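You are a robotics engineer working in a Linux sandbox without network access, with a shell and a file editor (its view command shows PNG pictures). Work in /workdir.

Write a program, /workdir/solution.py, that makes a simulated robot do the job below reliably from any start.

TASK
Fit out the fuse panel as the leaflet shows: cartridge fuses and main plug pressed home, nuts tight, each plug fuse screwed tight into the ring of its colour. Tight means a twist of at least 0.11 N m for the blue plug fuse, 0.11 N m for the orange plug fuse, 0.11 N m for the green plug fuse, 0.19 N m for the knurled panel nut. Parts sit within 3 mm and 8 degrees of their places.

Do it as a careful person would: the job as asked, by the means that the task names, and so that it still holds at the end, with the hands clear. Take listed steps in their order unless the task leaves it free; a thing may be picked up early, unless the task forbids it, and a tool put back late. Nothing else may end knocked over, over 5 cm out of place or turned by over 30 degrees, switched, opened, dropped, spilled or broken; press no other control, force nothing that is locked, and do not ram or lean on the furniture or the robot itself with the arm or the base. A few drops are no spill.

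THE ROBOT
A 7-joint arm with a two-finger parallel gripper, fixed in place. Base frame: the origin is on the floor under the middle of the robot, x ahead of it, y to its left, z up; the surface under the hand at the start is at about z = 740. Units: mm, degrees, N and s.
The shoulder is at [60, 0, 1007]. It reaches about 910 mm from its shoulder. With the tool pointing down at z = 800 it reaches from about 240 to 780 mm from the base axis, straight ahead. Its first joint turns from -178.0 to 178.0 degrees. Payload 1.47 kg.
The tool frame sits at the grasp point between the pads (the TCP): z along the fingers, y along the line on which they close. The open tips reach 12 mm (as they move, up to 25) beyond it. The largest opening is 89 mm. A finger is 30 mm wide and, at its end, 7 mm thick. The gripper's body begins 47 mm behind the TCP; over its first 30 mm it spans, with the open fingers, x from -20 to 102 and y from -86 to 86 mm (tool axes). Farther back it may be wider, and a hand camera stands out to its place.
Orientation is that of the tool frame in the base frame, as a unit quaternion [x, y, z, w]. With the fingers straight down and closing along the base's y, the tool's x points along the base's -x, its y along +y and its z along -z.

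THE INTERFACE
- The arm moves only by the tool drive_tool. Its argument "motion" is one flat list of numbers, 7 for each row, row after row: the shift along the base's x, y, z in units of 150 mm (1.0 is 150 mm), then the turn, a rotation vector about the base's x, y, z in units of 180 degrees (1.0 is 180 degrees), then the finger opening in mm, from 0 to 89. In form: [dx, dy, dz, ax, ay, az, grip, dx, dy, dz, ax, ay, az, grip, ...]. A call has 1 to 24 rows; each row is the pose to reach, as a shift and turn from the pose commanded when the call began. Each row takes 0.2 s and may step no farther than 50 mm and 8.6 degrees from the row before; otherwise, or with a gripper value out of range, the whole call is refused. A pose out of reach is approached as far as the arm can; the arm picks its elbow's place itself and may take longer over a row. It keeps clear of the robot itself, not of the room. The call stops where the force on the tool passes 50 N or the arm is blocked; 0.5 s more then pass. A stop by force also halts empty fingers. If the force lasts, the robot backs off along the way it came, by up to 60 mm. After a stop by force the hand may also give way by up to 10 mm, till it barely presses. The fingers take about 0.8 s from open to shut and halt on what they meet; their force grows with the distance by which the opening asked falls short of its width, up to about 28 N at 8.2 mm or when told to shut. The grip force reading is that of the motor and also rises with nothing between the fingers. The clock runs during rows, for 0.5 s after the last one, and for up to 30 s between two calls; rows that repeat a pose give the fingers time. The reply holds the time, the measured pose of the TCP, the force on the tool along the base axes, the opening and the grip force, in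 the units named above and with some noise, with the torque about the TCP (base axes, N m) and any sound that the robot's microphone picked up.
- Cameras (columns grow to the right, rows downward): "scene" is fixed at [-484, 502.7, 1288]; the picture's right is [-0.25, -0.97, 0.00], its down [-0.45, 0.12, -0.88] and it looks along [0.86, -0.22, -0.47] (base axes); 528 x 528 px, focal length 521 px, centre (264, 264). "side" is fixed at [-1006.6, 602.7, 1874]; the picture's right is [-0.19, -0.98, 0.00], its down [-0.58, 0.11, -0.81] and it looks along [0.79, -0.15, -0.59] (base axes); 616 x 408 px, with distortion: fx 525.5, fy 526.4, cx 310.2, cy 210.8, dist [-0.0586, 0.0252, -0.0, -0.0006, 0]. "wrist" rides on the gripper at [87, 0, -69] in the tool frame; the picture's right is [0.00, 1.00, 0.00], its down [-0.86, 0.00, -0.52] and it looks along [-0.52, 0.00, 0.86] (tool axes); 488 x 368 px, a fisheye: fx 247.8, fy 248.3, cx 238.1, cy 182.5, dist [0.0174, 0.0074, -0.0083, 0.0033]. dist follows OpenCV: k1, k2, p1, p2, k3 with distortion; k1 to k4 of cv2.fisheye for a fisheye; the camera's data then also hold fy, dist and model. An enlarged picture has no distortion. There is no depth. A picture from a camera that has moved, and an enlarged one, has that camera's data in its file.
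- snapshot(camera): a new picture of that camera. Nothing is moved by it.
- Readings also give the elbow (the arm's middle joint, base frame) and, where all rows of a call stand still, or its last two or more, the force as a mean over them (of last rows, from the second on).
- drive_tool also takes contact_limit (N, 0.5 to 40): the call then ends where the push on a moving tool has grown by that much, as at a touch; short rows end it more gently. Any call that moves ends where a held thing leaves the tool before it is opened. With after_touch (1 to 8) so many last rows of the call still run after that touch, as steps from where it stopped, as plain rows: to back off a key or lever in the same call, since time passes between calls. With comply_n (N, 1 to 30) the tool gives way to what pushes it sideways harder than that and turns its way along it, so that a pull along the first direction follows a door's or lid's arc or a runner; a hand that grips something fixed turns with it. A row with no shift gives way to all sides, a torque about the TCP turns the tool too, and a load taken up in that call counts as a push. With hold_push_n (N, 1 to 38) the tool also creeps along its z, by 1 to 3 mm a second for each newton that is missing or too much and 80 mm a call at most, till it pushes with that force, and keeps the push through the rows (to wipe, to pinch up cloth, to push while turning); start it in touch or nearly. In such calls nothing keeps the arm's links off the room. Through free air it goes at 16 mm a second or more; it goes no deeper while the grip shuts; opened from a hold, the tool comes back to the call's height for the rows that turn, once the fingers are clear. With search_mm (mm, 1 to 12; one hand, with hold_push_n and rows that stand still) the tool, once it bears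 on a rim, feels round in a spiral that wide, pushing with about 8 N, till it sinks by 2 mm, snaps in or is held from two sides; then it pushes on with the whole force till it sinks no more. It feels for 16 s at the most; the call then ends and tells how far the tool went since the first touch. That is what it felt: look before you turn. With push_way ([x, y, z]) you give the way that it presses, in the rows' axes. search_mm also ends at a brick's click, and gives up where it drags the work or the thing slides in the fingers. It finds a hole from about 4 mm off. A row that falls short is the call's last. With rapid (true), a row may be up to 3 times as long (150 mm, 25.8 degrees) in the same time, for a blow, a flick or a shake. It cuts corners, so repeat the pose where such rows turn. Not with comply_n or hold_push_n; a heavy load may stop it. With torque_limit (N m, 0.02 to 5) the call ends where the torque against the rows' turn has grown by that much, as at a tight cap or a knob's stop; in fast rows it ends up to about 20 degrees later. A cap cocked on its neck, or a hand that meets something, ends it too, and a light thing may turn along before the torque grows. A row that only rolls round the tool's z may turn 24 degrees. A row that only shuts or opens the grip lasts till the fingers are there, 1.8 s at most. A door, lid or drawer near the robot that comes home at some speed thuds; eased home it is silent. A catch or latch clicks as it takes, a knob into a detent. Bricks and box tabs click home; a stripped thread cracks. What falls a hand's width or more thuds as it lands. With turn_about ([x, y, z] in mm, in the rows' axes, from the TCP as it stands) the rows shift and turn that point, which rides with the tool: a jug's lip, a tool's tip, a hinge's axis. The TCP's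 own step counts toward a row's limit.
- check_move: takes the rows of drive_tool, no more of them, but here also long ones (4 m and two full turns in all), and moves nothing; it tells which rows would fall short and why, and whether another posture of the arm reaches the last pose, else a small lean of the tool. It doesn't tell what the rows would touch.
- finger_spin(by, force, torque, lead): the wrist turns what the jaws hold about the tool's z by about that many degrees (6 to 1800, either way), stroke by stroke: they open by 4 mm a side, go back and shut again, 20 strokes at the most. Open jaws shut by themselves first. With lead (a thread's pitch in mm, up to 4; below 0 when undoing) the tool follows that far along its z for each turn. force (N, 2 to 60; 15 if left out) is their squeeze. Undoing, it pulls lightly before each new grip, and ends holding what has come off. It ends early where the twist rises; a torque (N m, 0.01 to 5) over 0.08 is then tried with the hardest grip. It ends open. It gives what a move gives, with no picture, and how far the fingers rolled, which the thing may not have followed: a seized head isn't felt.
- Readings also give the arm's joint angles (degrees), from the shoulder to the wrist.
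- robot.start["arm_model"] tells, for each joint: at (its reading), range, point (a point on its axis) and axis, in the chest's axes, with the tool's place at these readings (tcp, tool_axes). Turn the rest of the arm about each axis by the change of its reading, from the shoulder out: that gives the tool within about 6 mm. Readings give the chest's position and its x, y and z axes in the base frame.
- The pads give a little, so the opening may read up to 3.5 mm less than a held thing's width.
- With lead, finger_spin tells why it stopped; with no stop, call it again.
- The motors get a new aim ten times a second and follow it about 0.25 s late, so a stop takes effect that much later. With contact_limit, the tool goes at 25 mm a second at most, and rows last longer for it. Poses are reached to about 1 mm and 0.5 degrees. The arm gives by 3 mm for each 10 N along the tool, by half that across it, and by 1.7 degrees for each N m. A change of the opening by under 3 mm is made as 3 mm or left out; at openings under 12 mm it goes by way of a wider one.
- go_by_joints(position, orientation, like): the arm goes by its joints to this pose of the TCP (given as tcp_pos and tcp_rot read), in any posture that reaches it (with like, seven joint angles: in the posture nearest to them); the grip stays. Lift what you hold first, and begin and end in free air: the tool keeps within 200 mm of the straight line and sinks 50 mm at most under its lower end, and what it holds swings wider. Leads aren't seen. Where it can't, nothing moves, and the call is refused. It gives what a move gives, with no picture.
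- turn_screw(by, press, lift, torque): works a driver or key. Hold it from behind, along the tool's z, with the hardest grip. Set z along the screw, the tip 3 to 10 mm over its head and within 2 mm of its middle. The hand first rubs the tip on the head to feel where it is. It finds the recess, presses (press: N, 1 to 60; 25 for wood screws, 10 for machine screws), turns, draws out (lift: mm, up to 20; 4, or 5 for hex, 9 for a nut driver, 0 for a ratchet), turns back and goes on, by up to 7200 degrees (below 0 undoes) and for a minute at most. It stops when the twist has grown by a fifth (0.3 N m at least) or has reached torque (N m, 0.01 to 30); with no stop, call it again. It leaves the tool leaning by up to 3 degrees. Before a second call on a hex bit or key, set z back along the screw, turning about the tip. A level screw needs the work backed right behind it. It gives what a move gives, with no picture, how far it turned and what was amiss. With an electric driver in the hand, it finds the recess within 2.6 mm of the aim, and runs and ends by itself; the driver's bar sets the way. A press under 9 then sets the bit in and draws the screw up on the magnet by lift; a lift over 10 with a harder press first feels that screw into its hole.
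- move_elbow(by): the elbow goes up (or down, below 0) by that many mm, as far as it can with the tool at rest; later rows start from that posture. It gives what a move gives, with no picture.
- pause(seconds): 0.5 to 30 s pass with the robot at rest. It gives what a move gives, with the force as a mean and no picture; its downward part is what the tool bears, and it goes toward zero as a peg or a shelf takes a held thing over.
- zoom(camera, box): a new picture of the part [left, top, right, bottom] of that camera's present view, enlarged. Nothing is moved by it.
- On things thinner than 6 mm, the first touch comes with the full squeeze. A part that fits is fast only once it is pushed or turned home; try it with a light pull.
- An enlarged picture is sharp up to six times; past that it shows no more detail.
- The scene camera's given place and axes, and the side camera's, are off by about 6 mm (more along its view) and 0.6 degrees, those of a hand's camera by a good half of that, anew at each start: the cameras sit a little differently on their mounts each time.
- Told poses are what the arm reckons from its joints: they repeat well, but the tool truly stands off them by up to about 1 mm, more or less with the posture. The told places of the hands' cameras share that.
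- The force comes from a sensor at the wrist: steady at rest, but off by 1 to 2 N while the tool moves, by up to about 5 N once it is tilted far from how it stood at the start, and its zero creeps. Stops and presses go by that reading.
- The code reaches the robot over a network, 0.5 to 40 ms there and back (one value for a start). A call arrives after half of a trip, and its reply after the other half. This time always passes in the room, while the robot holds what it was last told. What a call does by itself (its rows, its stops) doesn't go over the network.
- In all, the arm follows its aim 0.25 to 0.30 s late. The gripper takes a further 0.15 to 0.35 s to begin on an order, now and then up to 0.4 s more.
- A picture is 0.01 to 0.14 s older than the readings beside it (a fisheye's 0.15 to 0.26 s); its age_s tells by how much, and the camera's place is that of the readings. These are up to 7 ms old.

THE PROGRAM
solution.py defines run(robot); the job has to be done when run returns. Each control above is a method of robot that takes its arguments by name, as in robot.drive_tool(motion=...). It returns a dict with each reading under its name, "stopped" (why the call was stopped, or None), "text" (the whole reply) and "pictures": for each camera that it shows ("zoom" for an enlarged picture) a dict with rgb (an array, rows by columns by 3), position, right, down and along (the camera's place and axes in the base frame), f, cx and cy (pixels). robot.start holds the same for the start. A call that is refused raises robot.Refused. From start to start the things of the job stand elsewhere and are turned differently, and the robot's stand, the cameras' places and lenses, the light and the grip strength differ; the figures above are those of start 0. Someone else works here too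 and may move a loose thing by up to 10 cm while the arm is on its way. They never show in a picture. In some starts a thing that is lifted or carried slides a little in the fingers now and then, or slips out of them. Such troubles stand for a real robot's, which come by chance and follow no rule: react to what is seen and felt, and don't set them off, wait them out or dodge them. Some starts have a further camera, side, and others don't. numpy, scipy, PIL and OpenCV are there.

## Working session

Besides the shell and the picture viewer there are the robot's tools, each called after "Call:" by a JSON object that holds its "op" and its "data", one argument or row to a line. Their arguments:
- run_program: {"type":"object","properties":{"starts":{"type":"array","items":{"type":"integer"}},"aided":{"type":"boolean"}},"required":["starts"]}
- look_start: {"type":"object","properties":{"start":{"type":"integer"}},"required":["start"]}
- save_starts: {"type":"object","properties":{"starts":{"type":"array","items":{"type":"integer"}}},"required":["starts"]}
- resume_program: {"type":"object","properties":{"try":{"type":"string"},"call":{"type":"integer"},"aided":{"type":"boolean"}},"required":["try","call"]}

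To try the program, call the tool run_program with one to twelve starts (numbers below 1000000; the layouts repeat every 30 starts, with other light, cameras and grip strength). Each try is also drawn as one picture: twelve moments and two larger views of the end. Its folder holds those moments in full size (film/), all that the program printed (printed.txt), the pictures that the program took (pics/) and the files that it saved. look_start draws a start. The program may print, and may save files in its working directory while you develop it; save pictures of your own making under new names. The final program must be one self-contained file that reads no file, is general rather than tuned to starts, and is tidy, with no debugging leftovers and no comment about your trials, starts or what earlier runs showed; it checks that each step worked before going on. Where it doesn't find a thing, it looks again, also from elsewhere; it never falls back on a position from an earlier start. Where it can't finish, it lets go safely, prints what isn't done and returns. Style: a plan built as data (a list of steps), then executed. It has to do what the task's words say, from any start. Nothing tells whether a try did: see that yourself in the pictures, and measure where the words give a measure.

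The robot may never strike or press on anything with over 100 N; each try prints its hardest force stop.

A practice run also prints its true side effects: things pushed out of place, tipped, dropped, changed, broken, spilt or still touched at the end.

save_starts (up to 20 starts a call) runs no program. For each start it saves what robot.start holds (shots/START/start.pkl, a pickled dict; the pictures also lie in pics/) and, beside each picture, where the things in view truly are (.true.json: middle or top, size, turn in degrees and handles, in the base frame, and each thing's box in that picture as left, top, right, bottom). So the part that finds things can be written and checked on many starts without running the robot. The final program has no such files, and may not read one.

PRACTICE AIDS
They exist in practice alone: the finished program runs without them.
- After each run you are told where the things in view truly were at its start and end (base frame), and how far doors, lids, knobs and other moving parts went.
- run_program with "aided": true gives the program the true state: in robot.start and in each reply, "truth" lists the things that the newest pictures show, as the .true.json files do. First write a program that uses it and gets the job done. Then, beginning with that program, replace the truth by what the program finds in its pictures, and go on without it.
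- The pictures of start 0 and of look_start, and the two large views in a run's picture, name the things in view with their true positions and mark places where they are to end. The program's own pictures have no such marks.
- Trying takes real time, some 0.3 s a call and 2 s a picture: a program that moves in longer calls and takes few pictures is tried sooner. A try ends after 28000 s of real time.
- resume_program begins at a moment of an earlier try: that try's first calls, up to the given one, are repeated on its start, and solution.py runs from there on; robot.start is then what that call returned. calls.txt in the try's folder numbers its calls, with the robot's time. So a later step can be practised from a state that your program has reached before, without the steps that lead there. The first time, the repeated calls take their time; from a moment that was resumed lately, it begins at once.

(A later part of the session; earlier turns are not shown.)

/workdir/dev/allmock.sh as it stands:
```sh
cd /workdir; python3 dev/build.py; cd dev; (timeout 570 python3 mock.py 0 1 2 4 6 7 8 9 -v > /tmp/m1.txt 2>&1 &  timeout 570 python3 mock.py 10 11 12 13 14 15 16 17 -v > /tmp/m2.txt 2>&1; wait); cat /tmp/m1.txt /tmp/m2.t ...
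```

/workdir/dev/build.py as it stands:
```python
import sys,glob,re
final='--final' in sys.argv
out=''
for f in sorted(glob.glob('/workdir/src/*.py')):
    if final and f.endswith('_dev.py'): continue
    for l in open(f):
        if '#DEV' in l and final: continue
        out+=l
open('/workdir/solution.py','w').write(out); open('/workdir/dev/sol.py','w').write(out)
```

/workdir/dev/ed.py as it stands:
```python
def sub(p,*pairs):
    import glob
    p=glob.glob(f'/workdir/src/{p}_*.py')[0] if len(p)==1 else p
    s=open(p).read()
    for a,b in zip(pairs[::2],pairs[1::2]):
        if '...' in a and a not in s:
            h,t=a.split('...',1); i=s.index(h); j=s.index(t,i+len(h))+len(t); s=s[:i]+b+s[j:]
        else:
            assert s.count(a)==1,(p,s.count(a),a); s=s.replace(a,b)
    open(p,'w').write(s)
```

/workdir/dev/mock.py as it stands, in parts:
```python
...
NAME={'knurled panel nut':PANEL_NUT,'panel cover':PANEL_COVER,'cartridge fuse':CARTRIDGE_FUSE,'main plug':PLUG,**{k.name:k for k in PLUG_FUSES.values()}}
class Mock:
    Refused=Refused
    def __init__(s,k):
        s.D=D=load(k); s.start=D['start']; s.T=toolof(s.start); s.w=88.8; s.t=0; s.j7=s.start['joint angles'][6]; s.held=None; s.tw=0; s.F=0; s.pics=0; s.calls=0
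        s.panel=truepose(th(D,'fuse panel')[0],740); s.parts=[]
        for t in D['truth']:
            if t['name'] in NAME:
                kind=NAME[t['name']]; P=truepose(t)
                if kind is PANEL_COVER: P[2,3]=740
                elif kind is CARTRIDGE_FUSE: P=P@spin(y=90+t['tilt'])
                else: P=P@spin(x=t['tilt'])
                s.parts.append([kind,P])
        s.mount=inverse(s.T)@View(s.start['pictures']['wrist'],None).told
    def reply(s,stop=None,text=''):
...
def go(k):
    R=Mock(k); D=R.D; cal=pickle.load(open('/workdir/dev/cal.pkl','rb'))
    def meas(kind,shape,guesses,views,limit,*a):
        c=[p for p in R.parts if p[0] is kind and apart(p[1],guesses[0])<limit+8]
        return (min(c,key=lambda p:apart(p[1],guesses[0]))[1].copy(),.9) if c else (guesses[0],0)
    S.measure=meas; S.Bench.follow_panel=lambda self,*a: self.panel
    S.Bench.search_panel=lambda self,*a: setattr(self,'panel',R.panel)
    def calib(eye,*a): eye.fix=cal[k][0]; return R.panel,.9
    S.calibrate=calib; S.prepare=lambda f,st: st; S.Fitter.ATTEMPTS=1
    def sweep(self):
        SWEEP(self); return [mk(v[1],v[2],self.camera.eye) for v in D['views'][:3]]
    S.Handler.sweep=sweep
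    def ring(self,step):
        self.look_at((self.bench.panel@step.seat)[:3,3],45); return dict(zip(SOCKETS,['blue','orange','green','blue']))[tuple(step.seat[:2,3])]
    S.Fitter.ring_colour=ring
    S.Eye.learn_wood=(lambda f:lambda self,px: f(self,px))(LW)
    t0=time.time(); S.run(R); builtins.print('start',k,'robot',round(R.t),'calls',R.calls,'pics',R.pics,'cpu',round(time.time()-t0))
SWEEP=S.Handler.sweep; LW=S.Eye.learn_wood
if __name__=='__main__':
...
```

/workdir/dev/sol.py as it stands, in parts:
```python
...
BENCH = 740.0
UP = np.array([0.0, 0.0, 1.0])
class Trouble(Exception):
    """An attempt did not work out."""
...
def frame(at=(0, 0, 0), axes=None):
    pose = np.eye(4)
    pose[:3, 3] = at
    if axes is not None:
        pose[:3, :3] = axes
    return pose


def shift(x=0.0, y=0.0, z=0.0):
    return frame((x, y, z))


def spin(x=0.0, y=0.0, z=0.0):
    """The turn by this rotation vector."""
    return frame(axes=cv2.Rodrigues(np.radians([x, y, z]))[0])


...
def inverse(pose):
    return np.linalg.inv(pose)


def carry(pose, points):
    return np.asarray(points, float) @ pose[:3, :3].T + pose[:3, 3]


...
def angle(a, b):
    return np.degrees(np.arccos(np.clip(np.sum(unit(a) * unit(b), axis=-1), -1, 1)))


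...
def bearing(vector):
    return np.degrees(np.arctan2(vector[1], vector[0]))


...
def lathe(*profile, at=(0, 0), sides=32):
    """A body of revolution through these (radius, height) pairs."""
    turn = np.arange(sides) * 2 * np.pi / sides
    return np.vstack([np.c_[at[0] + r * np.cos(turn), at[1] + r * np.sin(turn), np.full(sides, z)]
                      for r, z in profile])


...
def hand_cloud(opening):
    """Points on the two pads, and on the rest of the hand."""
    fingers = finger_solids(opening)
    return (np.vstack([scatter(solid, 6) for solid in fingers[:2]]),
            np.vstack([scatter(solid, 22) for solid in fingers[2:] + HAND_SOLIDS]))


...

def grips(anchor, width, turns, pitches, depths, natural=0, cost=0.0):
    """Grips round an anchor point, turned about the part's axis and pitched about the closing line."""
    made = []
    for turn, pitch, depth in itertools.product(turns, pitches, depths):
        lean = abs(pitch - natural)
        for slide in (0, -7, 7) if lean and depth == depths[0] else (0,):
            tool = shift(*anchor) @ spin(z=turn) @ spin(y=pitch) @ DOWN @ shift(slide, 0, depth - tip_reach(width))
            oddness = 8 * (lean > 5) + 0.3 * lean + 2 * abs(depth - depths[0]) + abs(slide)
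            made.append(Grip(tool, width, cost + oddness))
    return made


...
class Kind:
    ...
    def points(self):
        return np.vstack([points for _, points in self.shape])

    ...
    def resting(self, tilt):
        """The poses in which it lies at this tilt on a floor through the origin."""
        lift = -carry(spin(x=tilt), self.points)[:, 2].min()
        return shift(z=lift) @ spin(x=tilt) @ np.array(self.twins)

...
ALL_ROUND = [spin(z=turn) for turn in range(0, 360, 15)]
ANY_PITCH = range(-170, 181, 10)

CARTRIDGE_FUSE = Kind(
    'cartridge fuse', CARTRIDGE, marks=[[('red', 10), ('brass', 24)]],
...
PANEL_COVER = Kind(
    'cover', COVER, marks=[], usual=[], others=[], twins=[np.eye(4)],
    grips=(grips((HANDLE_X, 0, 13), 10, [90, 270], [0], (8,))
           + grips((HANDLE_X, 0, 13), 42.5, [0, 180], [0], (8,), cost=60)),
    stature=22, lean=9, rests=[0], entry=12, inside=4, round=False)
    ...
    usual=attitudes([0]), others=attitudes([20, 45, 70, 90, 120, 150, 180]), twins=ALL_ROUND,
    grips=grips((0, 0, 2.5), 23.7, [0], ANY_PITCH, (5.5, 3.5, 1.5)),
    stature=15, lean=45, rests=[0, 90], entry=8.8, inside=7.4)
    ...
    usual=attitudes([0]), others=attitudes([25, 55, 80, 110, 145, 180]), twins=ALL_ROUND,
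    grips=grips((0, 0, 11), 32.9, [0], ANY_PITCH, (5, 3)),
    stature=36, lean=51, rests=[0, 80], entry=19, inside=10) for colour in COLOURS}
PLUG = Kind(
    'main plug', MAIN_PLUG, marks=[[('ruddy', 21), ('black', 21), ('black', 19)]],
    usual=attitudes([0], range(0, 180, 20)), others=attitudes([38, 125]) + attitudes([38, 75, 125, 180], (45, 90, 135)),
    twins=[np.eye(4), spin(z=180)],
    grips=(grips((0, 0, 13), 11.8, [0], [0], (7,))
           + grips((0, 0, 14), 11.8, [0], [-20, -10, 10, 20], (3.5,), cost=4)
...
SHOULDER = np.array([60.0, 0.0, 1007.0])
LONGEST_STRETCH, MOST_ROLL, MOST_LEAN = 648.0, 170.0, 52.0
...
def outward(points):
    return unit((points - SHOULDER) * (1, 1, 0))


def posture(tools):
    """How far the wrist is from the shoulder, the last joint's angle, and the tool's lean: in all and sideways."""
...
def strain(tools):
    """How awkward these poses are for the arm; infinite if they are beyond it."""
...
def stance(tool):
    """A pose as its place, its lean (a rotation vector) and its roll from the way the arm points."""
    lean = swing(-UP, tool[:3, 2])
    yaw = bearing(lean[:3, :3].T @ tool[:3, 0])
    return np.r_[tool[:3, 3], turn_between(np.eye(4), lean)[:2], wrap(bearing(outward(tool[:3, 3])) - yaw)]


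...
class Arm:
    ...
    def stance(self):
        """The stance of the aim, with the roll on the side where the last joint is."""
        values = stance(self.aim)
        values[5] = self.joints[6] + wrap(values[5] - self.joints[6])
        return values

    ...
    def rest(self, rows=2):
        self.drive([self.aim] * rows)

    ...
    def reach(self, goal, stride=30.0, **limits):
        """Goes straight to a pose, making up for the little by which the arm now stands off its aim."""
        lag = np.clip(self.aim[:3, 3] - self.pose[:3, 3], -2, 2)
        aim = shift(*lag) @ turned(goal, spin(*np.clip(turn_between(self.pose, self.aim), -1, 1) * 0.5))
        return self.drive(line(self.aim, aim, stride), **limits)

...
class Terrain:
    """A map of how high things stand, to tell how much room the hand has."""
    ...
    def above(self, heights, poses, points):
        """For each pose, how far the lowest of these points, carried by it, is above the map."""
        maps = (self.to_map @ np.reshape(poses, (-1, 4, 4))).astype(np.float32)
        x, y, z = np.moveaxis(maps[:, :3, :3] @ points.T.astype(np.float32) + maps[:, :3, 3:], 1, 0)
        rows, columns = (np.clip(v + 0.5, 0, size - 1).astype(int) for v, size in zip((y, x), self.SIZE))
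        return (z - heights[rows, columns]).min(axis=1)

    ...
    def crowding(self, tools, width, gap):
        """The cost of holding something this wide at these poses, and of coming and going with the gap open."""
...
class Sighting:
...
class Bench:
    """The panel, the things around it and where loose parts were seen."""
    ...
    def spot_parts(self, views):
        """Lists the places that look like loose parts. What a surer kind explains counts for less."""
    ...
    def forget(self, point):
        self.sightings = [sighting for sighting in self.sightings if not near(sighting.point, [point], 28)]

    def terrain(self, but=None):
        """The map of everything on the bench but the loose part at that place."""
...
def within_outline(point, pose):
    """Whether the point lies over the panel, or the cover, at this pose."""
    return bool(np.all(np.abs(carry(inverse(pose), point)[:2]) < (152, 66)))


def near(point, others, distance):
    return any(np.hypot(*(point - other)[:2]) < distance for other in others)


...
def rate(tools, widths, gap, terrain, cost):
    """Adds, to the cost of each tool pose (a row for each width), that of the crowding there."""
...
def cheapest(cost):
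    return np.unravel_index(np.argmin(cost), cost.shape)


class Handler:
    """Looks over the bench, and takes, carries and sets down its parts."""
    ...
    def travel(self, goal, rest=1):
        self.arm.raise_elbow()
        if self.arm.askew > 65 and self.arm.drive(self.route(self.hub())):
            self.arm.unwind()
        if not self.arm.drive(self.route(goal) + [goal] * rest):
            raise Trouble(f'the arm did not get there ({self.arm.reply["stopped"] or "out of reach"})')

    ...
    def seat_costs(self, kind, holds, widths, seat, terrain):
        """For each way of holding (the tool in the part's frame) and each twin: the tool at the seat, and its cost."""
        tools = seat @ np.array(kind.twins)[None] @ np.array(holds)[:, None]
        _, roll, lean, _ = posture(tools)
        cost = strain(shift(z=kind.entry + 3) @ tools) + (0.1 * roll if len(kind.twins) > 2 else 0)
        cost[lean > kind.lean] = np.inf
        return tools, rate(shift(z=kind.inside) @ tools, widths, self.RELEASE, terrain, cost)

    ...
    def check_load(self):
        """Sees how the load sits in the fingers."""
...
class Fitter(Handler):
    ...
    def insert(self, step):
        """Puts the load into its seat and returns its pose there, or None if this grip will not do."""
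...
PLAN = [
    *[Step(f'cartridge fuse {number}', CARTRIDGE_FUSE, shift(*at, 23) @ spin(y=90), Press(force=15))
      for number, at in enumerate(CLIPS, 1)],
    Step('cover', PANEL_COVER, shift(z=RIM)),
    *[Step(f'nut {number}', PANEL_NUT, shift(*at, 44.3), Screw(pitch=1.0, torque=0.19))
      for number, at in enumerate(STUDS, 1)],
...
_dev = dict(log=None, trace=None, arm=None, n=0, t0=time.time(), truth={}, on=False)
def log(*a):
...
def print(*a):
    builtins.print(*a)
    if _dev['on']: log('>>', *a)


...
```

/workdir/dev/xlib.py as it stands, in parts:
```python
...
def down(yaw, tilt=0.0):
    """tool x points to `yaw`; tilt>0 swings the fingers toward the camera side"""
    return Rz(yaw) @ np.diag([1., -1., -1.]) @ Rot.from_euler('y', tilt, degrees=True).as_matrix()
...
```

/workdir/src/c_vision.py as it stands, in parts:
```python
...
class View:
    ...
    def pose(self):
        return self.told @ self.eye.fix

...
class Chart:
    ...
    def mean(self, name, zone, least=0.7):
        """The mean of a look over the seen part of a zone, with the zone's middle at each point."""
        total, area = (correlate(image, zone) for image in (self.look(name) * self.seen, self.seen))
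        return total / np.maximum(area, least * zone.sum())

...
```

```bash
cd /workdir/dev; python3 - <<'E'
from ed import sub
sub('d',"marks=[[('ruddy', 21), ('black', 21), ('black', 19)]]","marks=[[('ruddy', 21), ('black', 21)], [('black', 20)]]")
sub('f',"""                        doubt = rank + near(point, others, 24) + 2 * near(point, self.barren, 15)
""","""                        doubt = (rank + within_outline(point, self.panel) + near(point, others, 24)
                                 + 2 * near(point, self.barren, 15))
""")
sub('e',"""        pads = hand_cloud(round(width + gap))[0]
        brushes = [self.above(heights, tools, pads) < 0.8 for heights in (self.easy, self.close)]
""","""        hand = np.vstack(hand_cloud(round(width + gap)))
        brushes = [self.above(heights, tools, hand) < 0.8 for heights in (self.easy, self.close)]
""")
E
cd ..; time bash dev/allmock.sh
```

```text
start 0 robot 837 calls 462 pics 92 cpu 32
start 1 robot 840 calls 462 pics 92 cpu 31
start 2 robot 830 calls 457 pics 92 cpu 30
start 4 robot 828 calls 456 pics 92 cpu 30
main plug: the main plug cannot be gripped where it lies
start 6 robot 794 calls 426 pics 86 cpu 29
set down at [-120.  -130.     7.3] tilt 0.0
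set down at [ 140.  -130.    15.4] tilt 80.0
start 7 robot 898 calls 492 pics 100 cpu 33
start 8 robot 835 calls 455 pics 92 cpu 31
main plug: the main plug cannot be gripped where it lies
start 9 robot 784 calls 429 pics 86 cpu 21
start 10 robot 837 calls 467 pics 92 cpu 33
grip cost 67.89 onward 9.65 width 42.60 gap 16 pitch 30.00 posture [610.61   3.15  30.     1.36]
start 11 robot 823 calls 454 pics 92 cpu 31
start 12 robot 836 calls 456 pics 92 cpu 30
start 13 robot 817 calls 448 pics 92 cpu 30
start 14 robot 822 calls 455 pics 92 cpu 30
start 15 robot 819 calls 448 pics 92 cpu 30
start 16 robot 828 calls 450 pics 92 cpu 30
start 17 robot 831 calls 456 pics 92 cpu 22
real	3m58.594s
user	7m40.276s
sys	0m10.792s
```

```bash
cd /workdir/dev; cat > t3.py <<'E'
from mock import *
import mock
orig=S.Handler.choose_grip
def cg(self,kind,pose,seat):
    if kind is PLUG:
        holds=np.array([g.tool for g in kind.grips]); widths=[g.width for g in kind.grips]; bare=Terrain(np.eye(4),[])
        builtins.print('pose',carry(inverse(self.bench.panel),pose[:3,3]),'axis',pose[:3,2],'outward',outward(pose[:3,3]),np.linalg.norm((pose[:3,3]-SHOULDER)[:2]), 'axis in panel',self.bench.panel[:3,:3].T@pose[:3,2])
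        tools=shift(z=4)@kind.resting(38)[None]@holds[:,None]; lean=angle(tools[...,:3,2],-UP)
        c=rate(tools,widths,7,bare,np.where(lean<51,.5*lean,np.inf)).min(1)
        T=pose@np.array(kind.twins)[None]@holds[:,None]; st=strain(T)+strain(T@shift(z=-55))
        ok=np.isfinite(c)[:,None]&(angle(T[...,:3,2],-UP)<52)
        builtins.print('restable',np.isfinite(c).sum(),'both leans',ok.sum(),'reach',(ok&np.isfinite(st)).sum())
        for i,j in list(zip(*np.nonzero(ok)))[:12]: builtins.print(i,j,np.array(posture(T[i,j])),c[i],self.bench.terrain(but=pose[:3,3]).crowding(T[i,j][None],42.6,8))
    return orig(self,kind,pose,seat)
S.Handler.choose_grip=cg
S.PLAN[:]=S.PLAN[-1:]
for k in (6,9): go(k)
E
python3 t3.py
```

```text
J7 -181.14882785227584
J7 -181.148821699193
J7 -181.148814915119
J7 -181.14880756842453
J7 -181.14880756842453
pose [-211.42  112.43   18.  ] axis [ 0.77 -0.27 -0.57] outward [ 0.62  0.78 -0.  ] 649.060860012372 axis in panel [ 0.74  0.36 -0.57]
restable 285 both leans 11 reach 3
570 1 [728.02  76.53  47.19  33.82] 21.869969673633907 [inf]
572 1 [730.65  76.17  47.19  33.58] 21.869969673633907 [inf]
617 0 [ 730.65 -103.83   47.19   33.58] 21.869969673633907 [inf]
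676 1 [666.19  75.19  45.    41.48] 20.999999999999993 [inf]
677 1 [663.08  75.5   45.    41.61] 20.999999999999993 [inf]
678 1 [669.36  74.88  45.    41.34] 20.999999999999993 [inf]
722 0 [ 666.19 -104.81   45.     41.48] 20.999999999999993 [inf]
723 0 [ 669.36 -105.12   45.     41.34] 20.999999999999993 [inf]
782 1 [605.04  73.    47.19  47.19] 21.869969673633907 [inf]
784 1 [608.8   72.73  47.19  47.18] 21.869969673633907 [inf]
829 0 [ 608.8  -107.27   47.19   47.18] 21.869969673633907 [inf]
main plug: the main plug cannot be gripped where it lies
not done: main plug
start 6 robot 49 calls 20 pics 12 cpu 12
pose [-350.72   65.05   18.  ] axis [-0.82  0.04 -0.57] outward [ 0.18  0.98 -0.  ] 726.7220926874317 axis in panel [-0.61 -0.55 -0.57]
restable 285 both leans 11 reach 3
570 1 [591.25 -92.11  47.19  40.92] 21.869969673633907 [inf]
572 1 [592.86 -91.81  47.19  41.09] 21.869969673633907 [inf]
617 0 [592.86  88.19  47.19  41.09] 21.869969673633907 [inf]
676 1 [655.65 -94.5   45.    44.65] 20.999999999999993 [inf]
677 1 [654.55 -94.77  45.    44.61] 20.999999999999993 [inf]
678 1 [656.82 -94.22  45.    44.69] 20.999999999999993 [inf]
722 0 [655.65  85.5   45.    44.65] 20.999999999999993 [0.]
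723 0 [656.82  85.78  45.    44.69] 20.999999999999993 [inf]
782 1 [725.78 -97.18  47.19  45.38] 21.869969673633907 [inf]
784 1 [726.54 -96.91  47.19  45.28] 21.869969673633907 [inf]
829 0 [726.54  83.09  47.19  45.28] 21.869969673633907 [inf]
main plug: the main plug cannot be gripped where it lies
not done: main plug
start 9 robot 48 calls 19 pics 12 cpu 12
```

```bash
cd /workdir/dev; python3 - <<'E'
from ed import sub
sub('d',"rests=[38], entry","rests=[38, 125], entry",
"""    @cached_property
    def cloud(self):""","""    @cached_property
    def holds(self):
        return np.array([grip.tool for grip in self.grips])

    @cached_property
    def widths(self):
        return np.array([grip.width for grip in self.grips])

    @cached_property
    def cloud(self):""")
sub('g',"""    origin: np.ndarray

""","""    origin: np.ndarray
    prospects: np.ndarray

""",
"""    def choose_grip(self, kind, pose, seat):...tools = pose @ np.array(kind.twins)[None] @ holds[:, None]
""",'''    def prospects(self, kind, seat, terrain):
        """What it costs to take a part, by each of its grips, to its seat (first row) and to each of its rests."""
        rows, bare = [self.seat_costs(kind, kind.holds, kind.widths, seat, terrain)[1]], Terrain(np.eye(4), [])
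        for rank, tilt in enumerate(kind.rests):
            tools = shift(z=self.DROP) @ kind.resting(tilt)[None] @ kind.holds[:, None]
            lean = angle(tools[..., :3, 2], -UP)
            cost = np.where(lean < MOST_LEAN - 1, 150 + 150 * rank + 0.5 * lean, np.inf)
            rows.append(rate(tools, kind.widths, self.RELEASE, bare, cost))
        return np.min(rows, axis=2)

    def choose_grip(self, kind, pose, onward, terrain):
        """The best grip on a part, given what each grip will cost from there on: the tool, its width and gap."""
        widths, tools = kind.widths, pose @ np.array(kind.twins)[None] @ kind.holds[:, None]
''',
"angle(holds[grip][:3, 2], -UP)","angle(kind.holds[grip][:3, 2], -UP)",
"""        arm = self.arm
        tool, width, gap = self.choose_grip(kind, pose, seat)
""","""        arm, terrain = self.arm, self.bench.terrain(but=pose[:3, 3])
        prospects = self.prospects(kind, seat, terrain)
        tool, width, gap = self.choose_grip(kind, pose, prospects.min(axis=0), terrain)
""","@ held, width, again)","@ held, width, again, prospects)",
"""    def resting_place(self):...raise Trouble(f'there is no place to set the {load.kind.name} down')
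""",'''    def bare_spots(self, terrain):
        """Places on the bench with room for the load, near it and well within reach."""
        load, panel = self.load, self.bench.panel
        if load.kind is PANEL_COVER:
            level = shift(*load.origin[:2, 3], BENCH) @ spin(z=bearing(load.origin[:3, 0]))
            return np.array([level if load.origin[2, 3] < BENCH + 10 else panel @ shift(y=-175)])
        spots = np.array([panel @ shift(x, y) for x in range(-400, 341, 20) for y in range(-190, 91, 20)])
        spots = spots[terrain.above(terrain.easy, spots, lathe((0, 0), (15, 0), (30, 0), (45, 0), sides=12)) > -1]
        here = arm_length = None
        here, arm_length = (np.linalg.norm(spots[:, :3, 3] - at, axis=1) for at in (load.origin[:3, 3], SHOULDER))
        spots = spots[np.argsort(here + 5 * np.maximum(0, arm_length - 630))[:40:3]]
        return np.array([spot @ spin(z=heading) for spot in spots for heading in range(0, 360, 30)])

    def next_grip_cost(self, rank, places, terrain):
        """How hard it would be to get further with the load, once it lies at these places in this rest."""
        kind = self.load.kind
        useful = np.flatnonzero(np.isfinite(self.load.prospects[:rank + 1]).any(axis=0))
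        tools = (kind.resting(kind.rests[rank])[None] @ kind.holds[useful, None]).reshape(-1, 4, 4)
        widths = np.repeat(kind.widths[useful], len(kind.twins))
        lean = angle(tools[:, :3, 2], -UP) + 200 * np.abs(tools[:, 2, 1])
        ease = rate(tools[:, None], widths, 8, Terrain(np.eye(4), []), np.where(lean < MOST_LEAN, lean, np.inf)[:, None])
        best = np.argsort(ease[:, 0])[:6]
        tools = places[None] @ tools[best, None]
        cost = rate(tools, widths[best], 8, terrain, strain(tools @ shift(z=-self.STANDOFF)) + 0.2 * ease[best])
        return cost.min(axis=0, initial=100)

    def resting_place(self):
        """The load's pose on the bench from which it can best be taken up again."""
        load, terrain = self.load, self.bench.terrain()
        places = self.bare_spots(terrain)
        for rank, tilt in enumerate(load.kind.rests if len(places) else []):
            poses = places[:, None] @ load.kind.resting(tilt)[None]
            tools = poses @ inverse(load.held)
            cost = (strain(shift(z=25) @ tools) + 0.05 * np.abs(posture(tools)[1] - self.arm.stance[5])
                    + 0.03 * np.linalg.norm(poses[..., :3, 3] - load.origin[:3, 3], axis=-1))
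            if np.isfinite(cost.min()):
                cost += self.next_grip_cost(rank, places, terrain)[:, None]
                cost[cost > np.sort(cost, axis=None)[:400][-1]] = np.inf
                cost = rate(shift(z=self.DROP) @ tools, [load.width] * len(tools), self.RELEASE, terrain, cost)
            if np.isfinite(cost.min()):
                return poses[cheapest(cost)]
        raise Trouble(f'there is no place to set the {load.kind.name} down')
""".replace""",
"""        self.travel(shift(z=28) @ self.resting_place(), rest=2)
        self.check_load()
        tool = self.resting_place()
""","""        self.travel(shift(z=28) @ self.resting_place() @ inverse(load.held), rest=2)
        self.check_load()
        tool = self.resting_place() @ inverse(load.held)
""") if 0 else None
E
echo
```

```text
  File "<stdin>", line 43
    """,'''    def bare_spots(self, terrain):
        ^
SyntaxError: unterminated triple-quoted string literal (detected at line 92)
```

```bash
cd /workdir/dev; cat > /tmp/e2.py <<'EOF'
import sys; sys.path.insert(0,'/workdir/dev')
from ed import sub
sub('d',"rests=[38], entry","rests=[38, 125], entry",
"""    @cached_property
    def cloud(self):""","""    @cached_property
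    def holds(self):
        return np.array([grip.tool for grip in self.grips])

    @cached_property
    def widths(self):
        return np.array([grip.width for grip in self.grips])

    @cached_property
    def cloud(self):""")
sub('g',"""    origin: np.ndarray

""","""    origin: np.ndarray
    prospects: np.ndarray

""",
"""    def choose_grip(self, kind, pose, seat):...tools = pose @ np.array(kind.twins)[None] @ holds[:, None]
""",'''    def prospects(self, kind, seat, terrain):
        """What it costs to take a part, by each of its grips, to its seat (first row) and to each of its rests."""
        rows = [self.seat_costs(kind, kind.holds, kind.widths, seat, terrain)[1].min(axis=1)]
        for rank, tilt in enumerate(kind.rests):
            tools = shift(z=self.DROP) @ kind.resting(tilt)[None] @ kind.holds[:, None]
            lean = angle(tools[..., :3, 2], -UP)
            cost = np.where(lean < MOST_LEAN - 1, 150 + 150 * rank + 0.5 * lean, np.inf)
            rows.append(rate(tools, kind.widths, self.RELEASE, BARE_FLOOR, cost).min(axis=1))
        return np.array(rows)

    def choose_grip(self, kind, pose, onward, terrain):
        """The best grip on a part, given what each grip will cost from there on: the tool, its width and gap."""
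        widths, tools = kind.widths, pose @ np.array(kind.twins)[None] @ kind.holds[:, None]
''',
"angle(holds[grip][:3, 2], -UP)","angle(kind.holds[grip][:3, 2], -UP)",
"""        arm = self.arm
        tool, width, gap = self.choose_grip(kind, pose, seat)
""","""        arm, terrain = self.arm, self.bench.terrain(but=pose[:3, 3])
        prospects = self.prospects(kind, seat, terrain)
        tool, width, gap = self.choose_grip(kind, pose, prospects.min(axis=0), terrain)
""","@ held, width, again)","@ held, width, again, prospects)",
"""    def resting_place(self):...raise Trouble(f'there is no place to set the {load.kind.name} down')
""",'''    def bare_spots(self, terrain):
        """Places on the bench with room for the load, near where it came from and well within reach."""
        origin, panel = self.load.origin, self.bench.panel
        if self.load.kind is PANEL_COVER:
            level = shift(*origin[:2, 3], panel[2, 3]) @ spin(z=bearing(origin[:3, 0]))
            return np.array([level if origin[2, 3] < BENCH + 10 else panel @ shift(y=-175)])
        spots = np.array([panel @ shift(x, y) for x in range(-400, 341, 20) for y in range(-190, 91, 20)])
        spots = spots[terrain.above(terrain.easy, spots, lathe((0, 0), (15, 0), (30, 0), (45, 0), sides=12)) > -1]
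        way, stretch = (np.linalg.norm(spots[:, :3, 3] - at, axis=1) for at in (origin[:3, 3], SHOULDER))
        spots = spots[np.argsort(way + 5 * np.maximum(0, stretch - 630))[:40:3]]
        return np.reshape([spot @ spin(z=heading) for spot in spots for heading in range(0, 360, 30)], (-1, 4, 4))

    def next_grip_cost(self, rank, places, terrain):
        """How hard it would be to get further with the load, once it lies at these places in this rest."""
        kind = self.load.kind
        useful = np.isfinite(self.load.prospects[:rank + 1]).any(axis=0)
        tools, widths = kind.resting(kind.rests[rank])[None] @ kind.holds[useful, None], kind.widths[useful]
        lean = angle(tools[..., :3, 2], -UP) + 200 * np.abs(tools[..., 2, 1])
        ease = rate(tools, widths, 8, BARE_FLOOR, np.where(lean < MOST_LEAN, lean / 5, np.inf))
        grip, twin = np.unravel_index(np.argsort(ease, axis=None)[:8], ease.shape)
        tools = places[None] @ tools[grip, twin, None]
        cost = strain(tools) + strain(tools @ shift(z=-self.STANDOFF)) + ease[grip, twin, None]
        return rate(tools, widths[grip], 8, terrain, cost).min(axis=0, initial=150)

    def resting_place(self):
        """The tool's pose that sets the load down where it can best be taken up again."""
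        load, terrain = self.load, self.bench.terrain()
        places = self.bare_spots(terrain)
        for rank, tilt in enumerate(load.kind.rests):
            tools = places[:, None] @ load.kind.resting(tilt)[None] @ inverse(load.held)
            cost = (strain(shift(z=25) @ tools) + 0.05 * np.abs(posture(tools)[1] - self.arm.stance[5])
                    + 0.03 * np.linalg.norm(tools[..., :3, 3] - self.arm.pose[:3, 3], axis=-1))
            if np.isfinite(cost).any():
                cost += self.next_grip_cost(rank, places, terrain)[:, None]
                cost = rate(shift(z=self.DROP) @ tools, [load.width] * len(tools), self.RELEASE, terrain, cost)
            if np.isfinite(cost).any():
                log('rest', tilt, cost.min())  #DEV
                return tools[cheapest(cost)]
        raise Trouble(f'there is no place to set the {load.kind.name} down')
""".replace''' [:-len('""".replace')])
open('/workdir/src/e_motion.py','a').write("\n\nBARE_FLOOR = Terrain(np.eye(4), [])\n")
sub('/workdir/dev/mock.py',"                s.parts.append([kind,P])\n","""                if kind.name.split()[-1] in TILT:
                    tl,hd=TILT[kind.name.split()[-1]]; P=shift(*P[:2,3],740+(P[2,3]>765)*0)@spin(z=hd)@kind.resting(tl)[0]
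                s.parts.append([kind,P])
""","class Mock:","TILT={}\nclass Mock:")
EOF
python3 /tmp/e2.py; python3 build.py; cat > t3.py <<'E'
from mock import *
import mock
# usage: t3.py step-index part tilt starts...
S.PLAN[:]=[S.PLAN[int(sys.argv[1])]]
S._dev['say']=True
for k in sys.argv[4:]:
    for hd in ([0,90,180,270] if sys.argv[3]!='-' else [0]):
        if sys.argv[3]!='-': TILT[sys.argv[2]]=(float(sys.argv[3]),hd)
        go(int(k))
E
f(){ python3 t3.py "$@" | grep -e '^start' -e '^set down' -e '^rest' -e '^OUT' -e Error -e '^[a-z ]*[0-9]*: the' -e ': no ' -e 'while' -e File -e '^grip' | cut -c1-150; }; f 9 plug - 6 9 > /tmp/a.txt & f 9 plug 125 11 > /tmp/b.txt; wait; cat /tmp/a.txt /tmp/b.txt
```

```text
grip cost 386.50 onward 302.50 width 42.60 gap 16 pitch 130.00 posture [ 563.41 -108.57    5.      4.74]
rest 125 44.49
rest 125 36.61
set down at [-340.    90.    18.4] tilt 125.0
grip cost 240.10 onward 171.00 width 42.60 gap 16 pitch 80.00 posture [432.05 -17.05  45.     8.62]
rest 38 22.10
rest 38 14.77
set down at [-380.  -170.    18.8] tilt 38.0
grip cost 58.02 onward 10.41 width 42.60 gap 16 pitch 30.00 posture [324.85   3.79   8.     0.52]
start 6 robot 157 calls 76 pics 26 cpu 14
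grip cost 400.98 onward 306.79 width 42.60 gap 16 pitch 120.00 posture [591.44  74.81  13.59   2.34]
rest 125 42.55
rest 125 36.20
set down at [-400.   -50.    18.4] tilt 125.0
grip cost 240.03 onward 171.00 width 42.60 gap 16 pitch 80.00 posture [446.78  19.52  45.     9.9 ]
rest 38 29.76
rest 38 20.88
set down at [-380.  -150.    18.8] tilt 38.0
grip cost 56.74 onward 6.93 width 42.60 gap 16 pitch 20.00 posture [ 567.8  -129.74   18.     13.45]
start 9 robot 154 calls 76 pics 26 cpu 14
grip cost 270.48 onward 171.00 width 42.60 gap 16 pitch 80.00 posture [591.51 -38.91  45.    20.52]
rest 38 36.63
rest 38 22.54
set down at [-380.  -190.    18.8] tilt 38.0
grip cost 83.32 onward 34.36 width 42.60 gap 16 pitch 30.00 posture [582.76  38.72   8.     4.96]
start 11 robot 125 calls 61 pics 22 cpu 13
grip cost 460.74 onward 312.10 width 42.60 gap 8 pitch 130.00 posture [625.59  77.94  24.2    3.63]
rest 125 60.92
rest 125 49.84
set down at [-380.  -190.    18.4] tilt 125.0
grip cost 248.48 onward 171.00 width 42.60 gap 16 pitch 80.00 posture [559.19 -84.73  45.    44.52]
rest 38 25.08
rest 38 22.54
set down at [-380.  -190.    18.8] tilt 38.0
grip cost 83.32 onward 34.36 width 42.60 gap 16 pitch 30.00 posture [582.76  38.72   8.     4.96]
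start 11 robot 158 calls 76 pics 26 cpu 14
grip cost 425.99 onward 317.50 width 42.60 gap 16 pitch 160.00 posture [611.84 -34.67  35.    16.42]
rest 125 86.24
rest 125 70.72
set down at [-380.  -190.    18.4] tilt 125.0
grip cost 247.89 onward 171.00 width 42.60 gap 16 pitch 80.00 posture [559.19 -84.73  45.    44.52]
rest 38 25.08
rest 38 22.54
set down at [-380.  -190.    18.8] tilt 38.0
grip cost 83.32 onward 34.36 width 42.60 gap 16 pitch 30.00 posture [582.76  38.72   8.     4.96]
start 11 robot 157 calls 76 pics 26 cpu 14
grip cost 420.74 onward 314.25 width 42.60 gap 16 pitch 100.00 posture [625.    58.24  28.5   13.22]
rest 125 47.31
rest 125 40.38
set down at [-380.   -30.    18.4] tilt 125.0
grip cost 243.45 onward 171.00 width 42.60 gap 16 pitch 80.00 posture [554.61  40.89  45.    21.67]
rest 38 34.46
rest 38 22.54
set down at [-380.  -190.    18.8] tilt 38.0
grip cost 83.32 onward 34.36 width 42.60 gap 16 pitch 30.00 posture [582.76  38.72   8.     4.96]
start 11 robot 158 calls 77 pics 26 cpu 14
```

```bash
cd /workdir/dev; cat > /tmp/e3.py <<'EOF'
import sys; sys.path.insert(0,'/workdir/dev')
from ed import sub
sub('f',"""        self.tall, self.screens, self.sightings, self.barren = [], [], [], []
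""","""        self.tall, self.screens, self.sightings, self.barren = [], [], [], []
        self.spots = []  # (pose, how much of the bench's own wood shows round it)
""",
"""    def is_fitted(self""",'''    def map_spots(self, views):
        chart = self.chart(views, 0)
        wood = chart.mean('wood', np.ones((17, 17)))
        self.spots = [(frame(chart.points[row, column], self.panel[:3, :3]), wood[row, column])
                      for row in range(34, 102, 5) for column in range(47, 233, 5)]

    def is_fitted(self''')
sub('g',"""        bench.spot_parts(views)
""","""        bench.spot_parts(views)
        bench.map_spots(views)
""",
"""        spots = np.array([panel @ shift(x, y) for x in range(-400, 341, 20)...[:40:3]]
""","""        spots, wood = map(np.array, zip(*self.bench.spots))
        taken = terrain.above(terrain.easy, spots, lathe((0, 0), (15, 0), (30, 0), (45, 0), sides=12)) < -1
        way, stretch = (np.linalg.norm(spots[:, :3, 3] - at, axis=1) for at in (origin[:3, 3], SHOULDER))
        spots = spots[np.argsort(way + 5 * np.maximum(0, stretch - 630) + 600 * (1 - wood) + 1e4 * taken)[:40:3]]
""","return np.reshape([spot @ spin(z=heading) for spot in spots for heading in range(0, 360, 30)], (-1, 4, 4))","return np.array([spot @ spin(z=heading) for spot in spots for heading in range(0, 360, 30)])")
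sub('f',"""        self.spots = [(frame(chart.points[row, column], self.panel[:3, :3]), wood[row, column])
                      for row in range(34, 102, 5) for column in range(47, 233, 5)]
""","""        x, y, _ = np.moveaxis(carry(inverse(self.panel), chart.points[::5, ::5]), 2, 0)
        chosen = (x > -410) & (x < 340) & (y > -180) & (y < 95)
        self.spots = [(self.panel @ shift(*at), share)
                      for *at, share in zip(x[chosen], y[chosen], wood[::5, ::5][chosen])]
""",
"    def map_spots(self, views):\n",'    def map_spots(self, views):\n        """Lists the places where a part might be set down."""\n')
EOF
python3 /tmp/e3.py; python3 build.py; f(){ echo "## $*"; python3 t3.py "$@" 2>&1| grep -e '^start' -e '^set down' -e '^OUT' -e Error -e '^[a-z ]*[0-9]*: the' -e ': no ' -e 'while' -e File | cut -c1-110; }; (f 3 nut 180 0; f 3 nut 90 0;  f 0 fuse 90 0; f 9 plug 180 0 ) > /tmp/a.txt & (f 5 fuse 180 0; f 5 fuse 80 11; f 3 nut 53 11; f 9 plug 38 0)> /tmp/b.txt; wait; cat /tmp/a.txt /tmp/b.txt
```

```text
## 3 nut 180 0
nut 1: the nut cannot be gripped where it lies
start 0 robot 48 calls 20 pics 12 cpu 13
nut 1: the nut cannot be gripped where it lies
start 0 robot 48 calls 20 pics 12 cpu 14
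nut 1: the nut cannot be gripped where it lies
start 0 robot 48 calls 20 pics 12 cpu 14
nut 1: the nut cannot be gripped where it lies
start 0 robot 48 calls 20 pics 12 cpu 15
## 3 nut 90 0
set down at [-350.   -30.    12.2] tilt 90.0
start 0 robot 219 calls 120 pics 22 cpu 16
set down at [-350.   -70.    12.2] tilt 90.0
start 0 robot 222 calls 120 pics 22 cpu 15
set down at [-350.   -70.    12.2] tilt 90.0
start 0 robot 223 calls 120 pics 22 cpu 13
set down at [-350.   -30.    12.2] tilt 90.0
start 0 robot 222 calls 120 pics 22 cpu 13
## 0 fuse 90 0
cartridge fuse 1: the cartridge fuse cannot be gripped where it lies
start 0 robot 48 calls 20 pics 12 cpu 12
cartridge fuse 1: the cartridge fuse cannot be gripped where it lies
start 0 robot 48 calls 20 pics 12 cpu 12
cartridge fuse 1: the cartridge fuse cannot be gripped where it lies
start 0 robot 48 calls 20 pics 12 cpu 12
cartridge fuse 1: the cartridge fuse cannot be gripped where it lies
start 0 robot 48 calls 20 pics 12 cpu 12
## 9 plug 180 0
set down at [-350.   -90.    18.4] tilt 125.0
set down at [-350.  -130.    18.8] tilt 38.0
start 0 robot 155 calls 77 pics 26 cpu 14
set down at [-350.   -90.    18.4] tilt 125.0
set down at [-350.  -130.    18.8] tilt 38.0
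start 0 robot 158 calls 77 pics 26 cpu 15
set down at [-350.   -90.    18.4] tilt 125.0
set down at [-350.  -130.    18.8] tilt 38.0
start 0 robot 155 calls 77 pics 26 cpu 15
set down at [-350.   -90.    18.4] tilt 125.0
set down at [-350.  -130.    18.8] tilt 38.0
start 0 robot 158 calls 77 pics 26 cpu 15
## 5 fuse 180 0
plug fuse 1: the blue plug fuse cannot be gripped where it lies
start 0 robot 52 calls 21 pics 13 cpu 13
plug fuse 1: the blue plug fuse cannot be gripped where it lies
start 0 robot 52 calls 21 pics 13 cpu 14
plug fuse 1: the blue plug fuse cannot be gripped where it lies
start 0 robot 52 calls 21 pics 13 cpu 15
plug fuse 1: the blue plug fuse cannot be gripped where it lies
start 0 robot 52 calls 21 pics 13 cpu 15
## 5 fuse 80 11
set down at [ 310.  -170.    15.4] tilt 80.0
start 11 robot 159 calls 83 pics 23 cpu 16
set down at [ 190.  -150.    15.4] tilt 80.0
start 11 robot 163 calls 84 pics 23 cpu 15
start 11 robot 134 calls 68 pics 19 cpu 13
start 11 robot 129 calls 67 pics 19 cpu 13
## 3 nut 53 11
start 11 robot 192 calls 104 pics 18 cpu 13
start 11 robot 192 calls 104 pics 18 cpu 13
start 11 robot 192 calls 104 pics 18 cpu 13
start 11 robot 196 calls 105 pics 18 cpu 13
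## 9 plug 38 0
start 0 robot 90 calls 44 pics 18 cpu 12
start 0 robot 91 calls 44 pics 18 cpu 13
start 0 robot 91 calls 44 pics 18 cpu 13
start 0 robot 96 calls 45 pics 18 cpu 13
```

```bash
cd /workdir/dev; cat > /tmp/e4.py <<'EOF'
import sys; sys.path.insert(0,'/workdir/dev')
from ed import sub
sub('d',"def grips(anchor, width, turns, pitches, depths, natural=0, cost=0.0):","def grips(anchor, width, turns, pitches, depths, slides=(0, -7, 7), natural=0, cost=0.0):",
"for slide in (0, -7, 7) if lean","for slide in slides if lean",
"grips=grips((0, 0, 2.5), 23.7, [0], ANY_PITCH, (5.5, 3.5, 1.5)),","""grips=(grips((0, 0, 2.5), 23.7, [0], ANY_PITCH, (5.5, 3.5, 1.5))
           + grips((0, 0, 2.5), 23.7, [0], (-140, -50, -40, 40, 50, 140), (1.5,), PAD_CORNERS, cost=10)),""",
"grips=grips((0, 0, 11), 32.9, [0], ANY_PITCH, (5, 3)),","""grips=(grips((0, 0, 11), 32.9, [0], ANY_PITCH, (5, 3))
           + grips((0, 0, 11), 32.9, [0], (-130, 130), (3,), PAD_CORNERS, cost=10)),""",
"ANY_PITCH = range(-170, 181, 10)\n","ANY_PITCH = range(-170, 181, 10)\nPAD_CORNERS = (-11.5, 11.5)\n")
sub('/workdir/dev/mock.py',"P=shift(*P[:2,3],740+(P[2,3]>765)*0)@spin(z=hd)@kind.resting(tl)[0]","P=s.panel@shift(-200,-190)@spin(z=hd)@kind.resting(tl)[0]; s.extra.append(Sighting(kind,P[:3,3],3))",
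"s.parts=[]","s.parts=[]; s.extra=[]",
"    S.Handler.sweep=sweep\n","""    S.Handler.sweep=sweep
    def spot(self,views):
        SPOT(self,views)
        if R.extra: self.forget(R.extra[0].point); self.sightings+=R.extra
    S.Bench.spot_parts=spot
""","SWEEP=S.Handler.sweep;","SPOT=S.Bench.spot_parts; SWEEP=S.Handler.sweep;")
EOF
python3 /tmp/e4.py; python3 build.py; f(){ echo "## $*"; python3 t3.py "$@" 2>&1| grep -e '^start' -e '^set down' -e '^OUT' -e Error -e '^[a-z ]*[0-9]*: the' -e ': no ' -e 'while' -e File | cut -c1-110; }; (f 3 nut 180 0;  f 0 fuse 90 0 ) > /tmp/a.txt & (f 5 fuse 180 0; f 3 nut 180 11)> /tmp/b.txt; wait; cat /tmp/a.txt /tmp/b.txt
```

```text
## 3 nut 180 0
nut 1: the nut cannot be gripped where it lies
start 0 robot 48 calls 20 pics 12 cpu 13
nut 1: the nut cannot be gripped where it lies
start 0 robot 48 calls 20 pics 12 cpu 12
nut 1: the nut cannot be gripped where it lies
start 0 robot 48 calls 20 pics 12 cpu 12
nut 1: the nut cannot be gripped where it lies
start 0 robot 48 calls 20 pics 12 cpu 12
## 0 fuse 90 0
cartridge fuse 1: the cartridge fuse cannot be gripped where it lies
start 0 robot 48 calls 20 pics 12 cpu 12
cartridge fuse 1: the cartridge fuse cannot be gripped where it lies
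start 0 robot 48 calls 20 pics 12 cpu 13
cartridge fuse 1: the cartridge fuse cannot be gripped where it lies
start 0 robot 48 calls 20 pics 12 cpu 12
cartridge fuse 1: the cartridge fuse cannot be gripped where it lies
start 0 robot 48 calls 20 pics 12 cpu 13
## 5 fuse 180 0
plug fuse 1: the blue plug fuse cannot be gripped where it lies
start 0 robot 50 calls 21 pics 13 cpu 13
plug fuse 1: the blue plug fuse cannot be gripped where it lies
start 0 robot 50 calls 21 pics 13 cpu 12
plug fuse 1: the blue plug fuse cannot be gripped where it lies
start 0 robot 50 calls 21 pics 13 cpu 12
plug fuse 1: the blue plug fuse cannot be gripped where it lies
start 0 robot 50 calls 21 pics 13 cpu 12
## 3 nut 180 11
nut 1: the nut cannot be gripped where it lies
start 11 robot 48 calls 20 pics 12 cpu 13
nut 1: the nut cannot be gripped where it lies
start 11 robot 48 calls 20 pics 12 cpu 13
nut 1: the nut cannot be gripped where it lies
start 11 robot 48 calls 20 pics 12 cpu 13
nut 1: the nut cannot be gripped where it lies
start 11 robot 48 calls 20 pics 12 cpu 13
```

```bash
cd /workdir/dev; sed -i 's/s.panel@shift(-200,-190)/s.panel@shift(-375,-120)/' mock.py; f(){ echo "## $*"; python3 t3.py "$@" 2>&1| grep -e '^start' -e '^set down' -e '^OUT' -e Error -e '^[a-z ]*[0-9]*: the' -e ': no ' -e 'while' -e File | cut -c1-110; }; (f 3 nut 180 0;  f 0 fuse 90 0 ) > /tmp/a.txt & (f 5 fuse 180 0; f 3 nut 180 11)> /tmp/b.txt; wait; cat /tmp/a.txt /tmp/b.txt
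```

```text
## 3 nut 180 0
nut 1: the nut cannot be gripped where it lies
start 0 robot 49 calls 20 pics 12 cpu 13
nut 1: the nut cannot be gripped where it lies
start 0 robot 49 calls 20 pics 12 cpu 13
nut 1: the nut cannot be gripped where it lies
start 0 robot 49 calls 20 pics 12 cpu 13
nut 1: the nut cannot be gripped where it lies
start 0 robot 49 calls 20 pics 12 cpu 13
## 0 fuse 90 0
start 0 robot 90 calls 43 pics 18 cpu 13
start 0 robot 89 calls 43 pics 18 cpu 13
start 0 robot 90 calls 43 pics 18 cpu 14
start 0 robot 89 calls 43 pics 18 cpu 14
## 5 fuse 180 0
plug fuse 1: the blue plug fuse cannot be gripped where it lies
start 0 robot 51 calls 21 pics 13 cpu 13
plug fuse 1: the blue plug fuse cannot be gripped where it lies
start 0 robot 51 calls 21 pics 13 cpu 13
plug fuse 1: the blue plug fuse cannot be gripped where it lies
start 0 robot 51 calls 21 pics 13 cpu 13
plug fuse 1: the blue plug fuse cannot be gripped where it lies
start 0 robot 51 calls 21 pics 13 cpu 13
## 3 nut 180 11
nut 1: the nut cannot be gripped where it lies
start 11 robot 49 calls 20 pics 12 cpu 13
nut 1: the nut cannot be gripped where it lies
start 11 robot 49 calls 20 pics 12 cpu 13
nut 1: the nut cannot be gripped where it lies
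start 11 robot 49 calls 20 pics 12 cpu 13
nut 1: the nut cannot be gripped where it lies
start 11 robot 49 calls 20 pics 12 cpu 13
```

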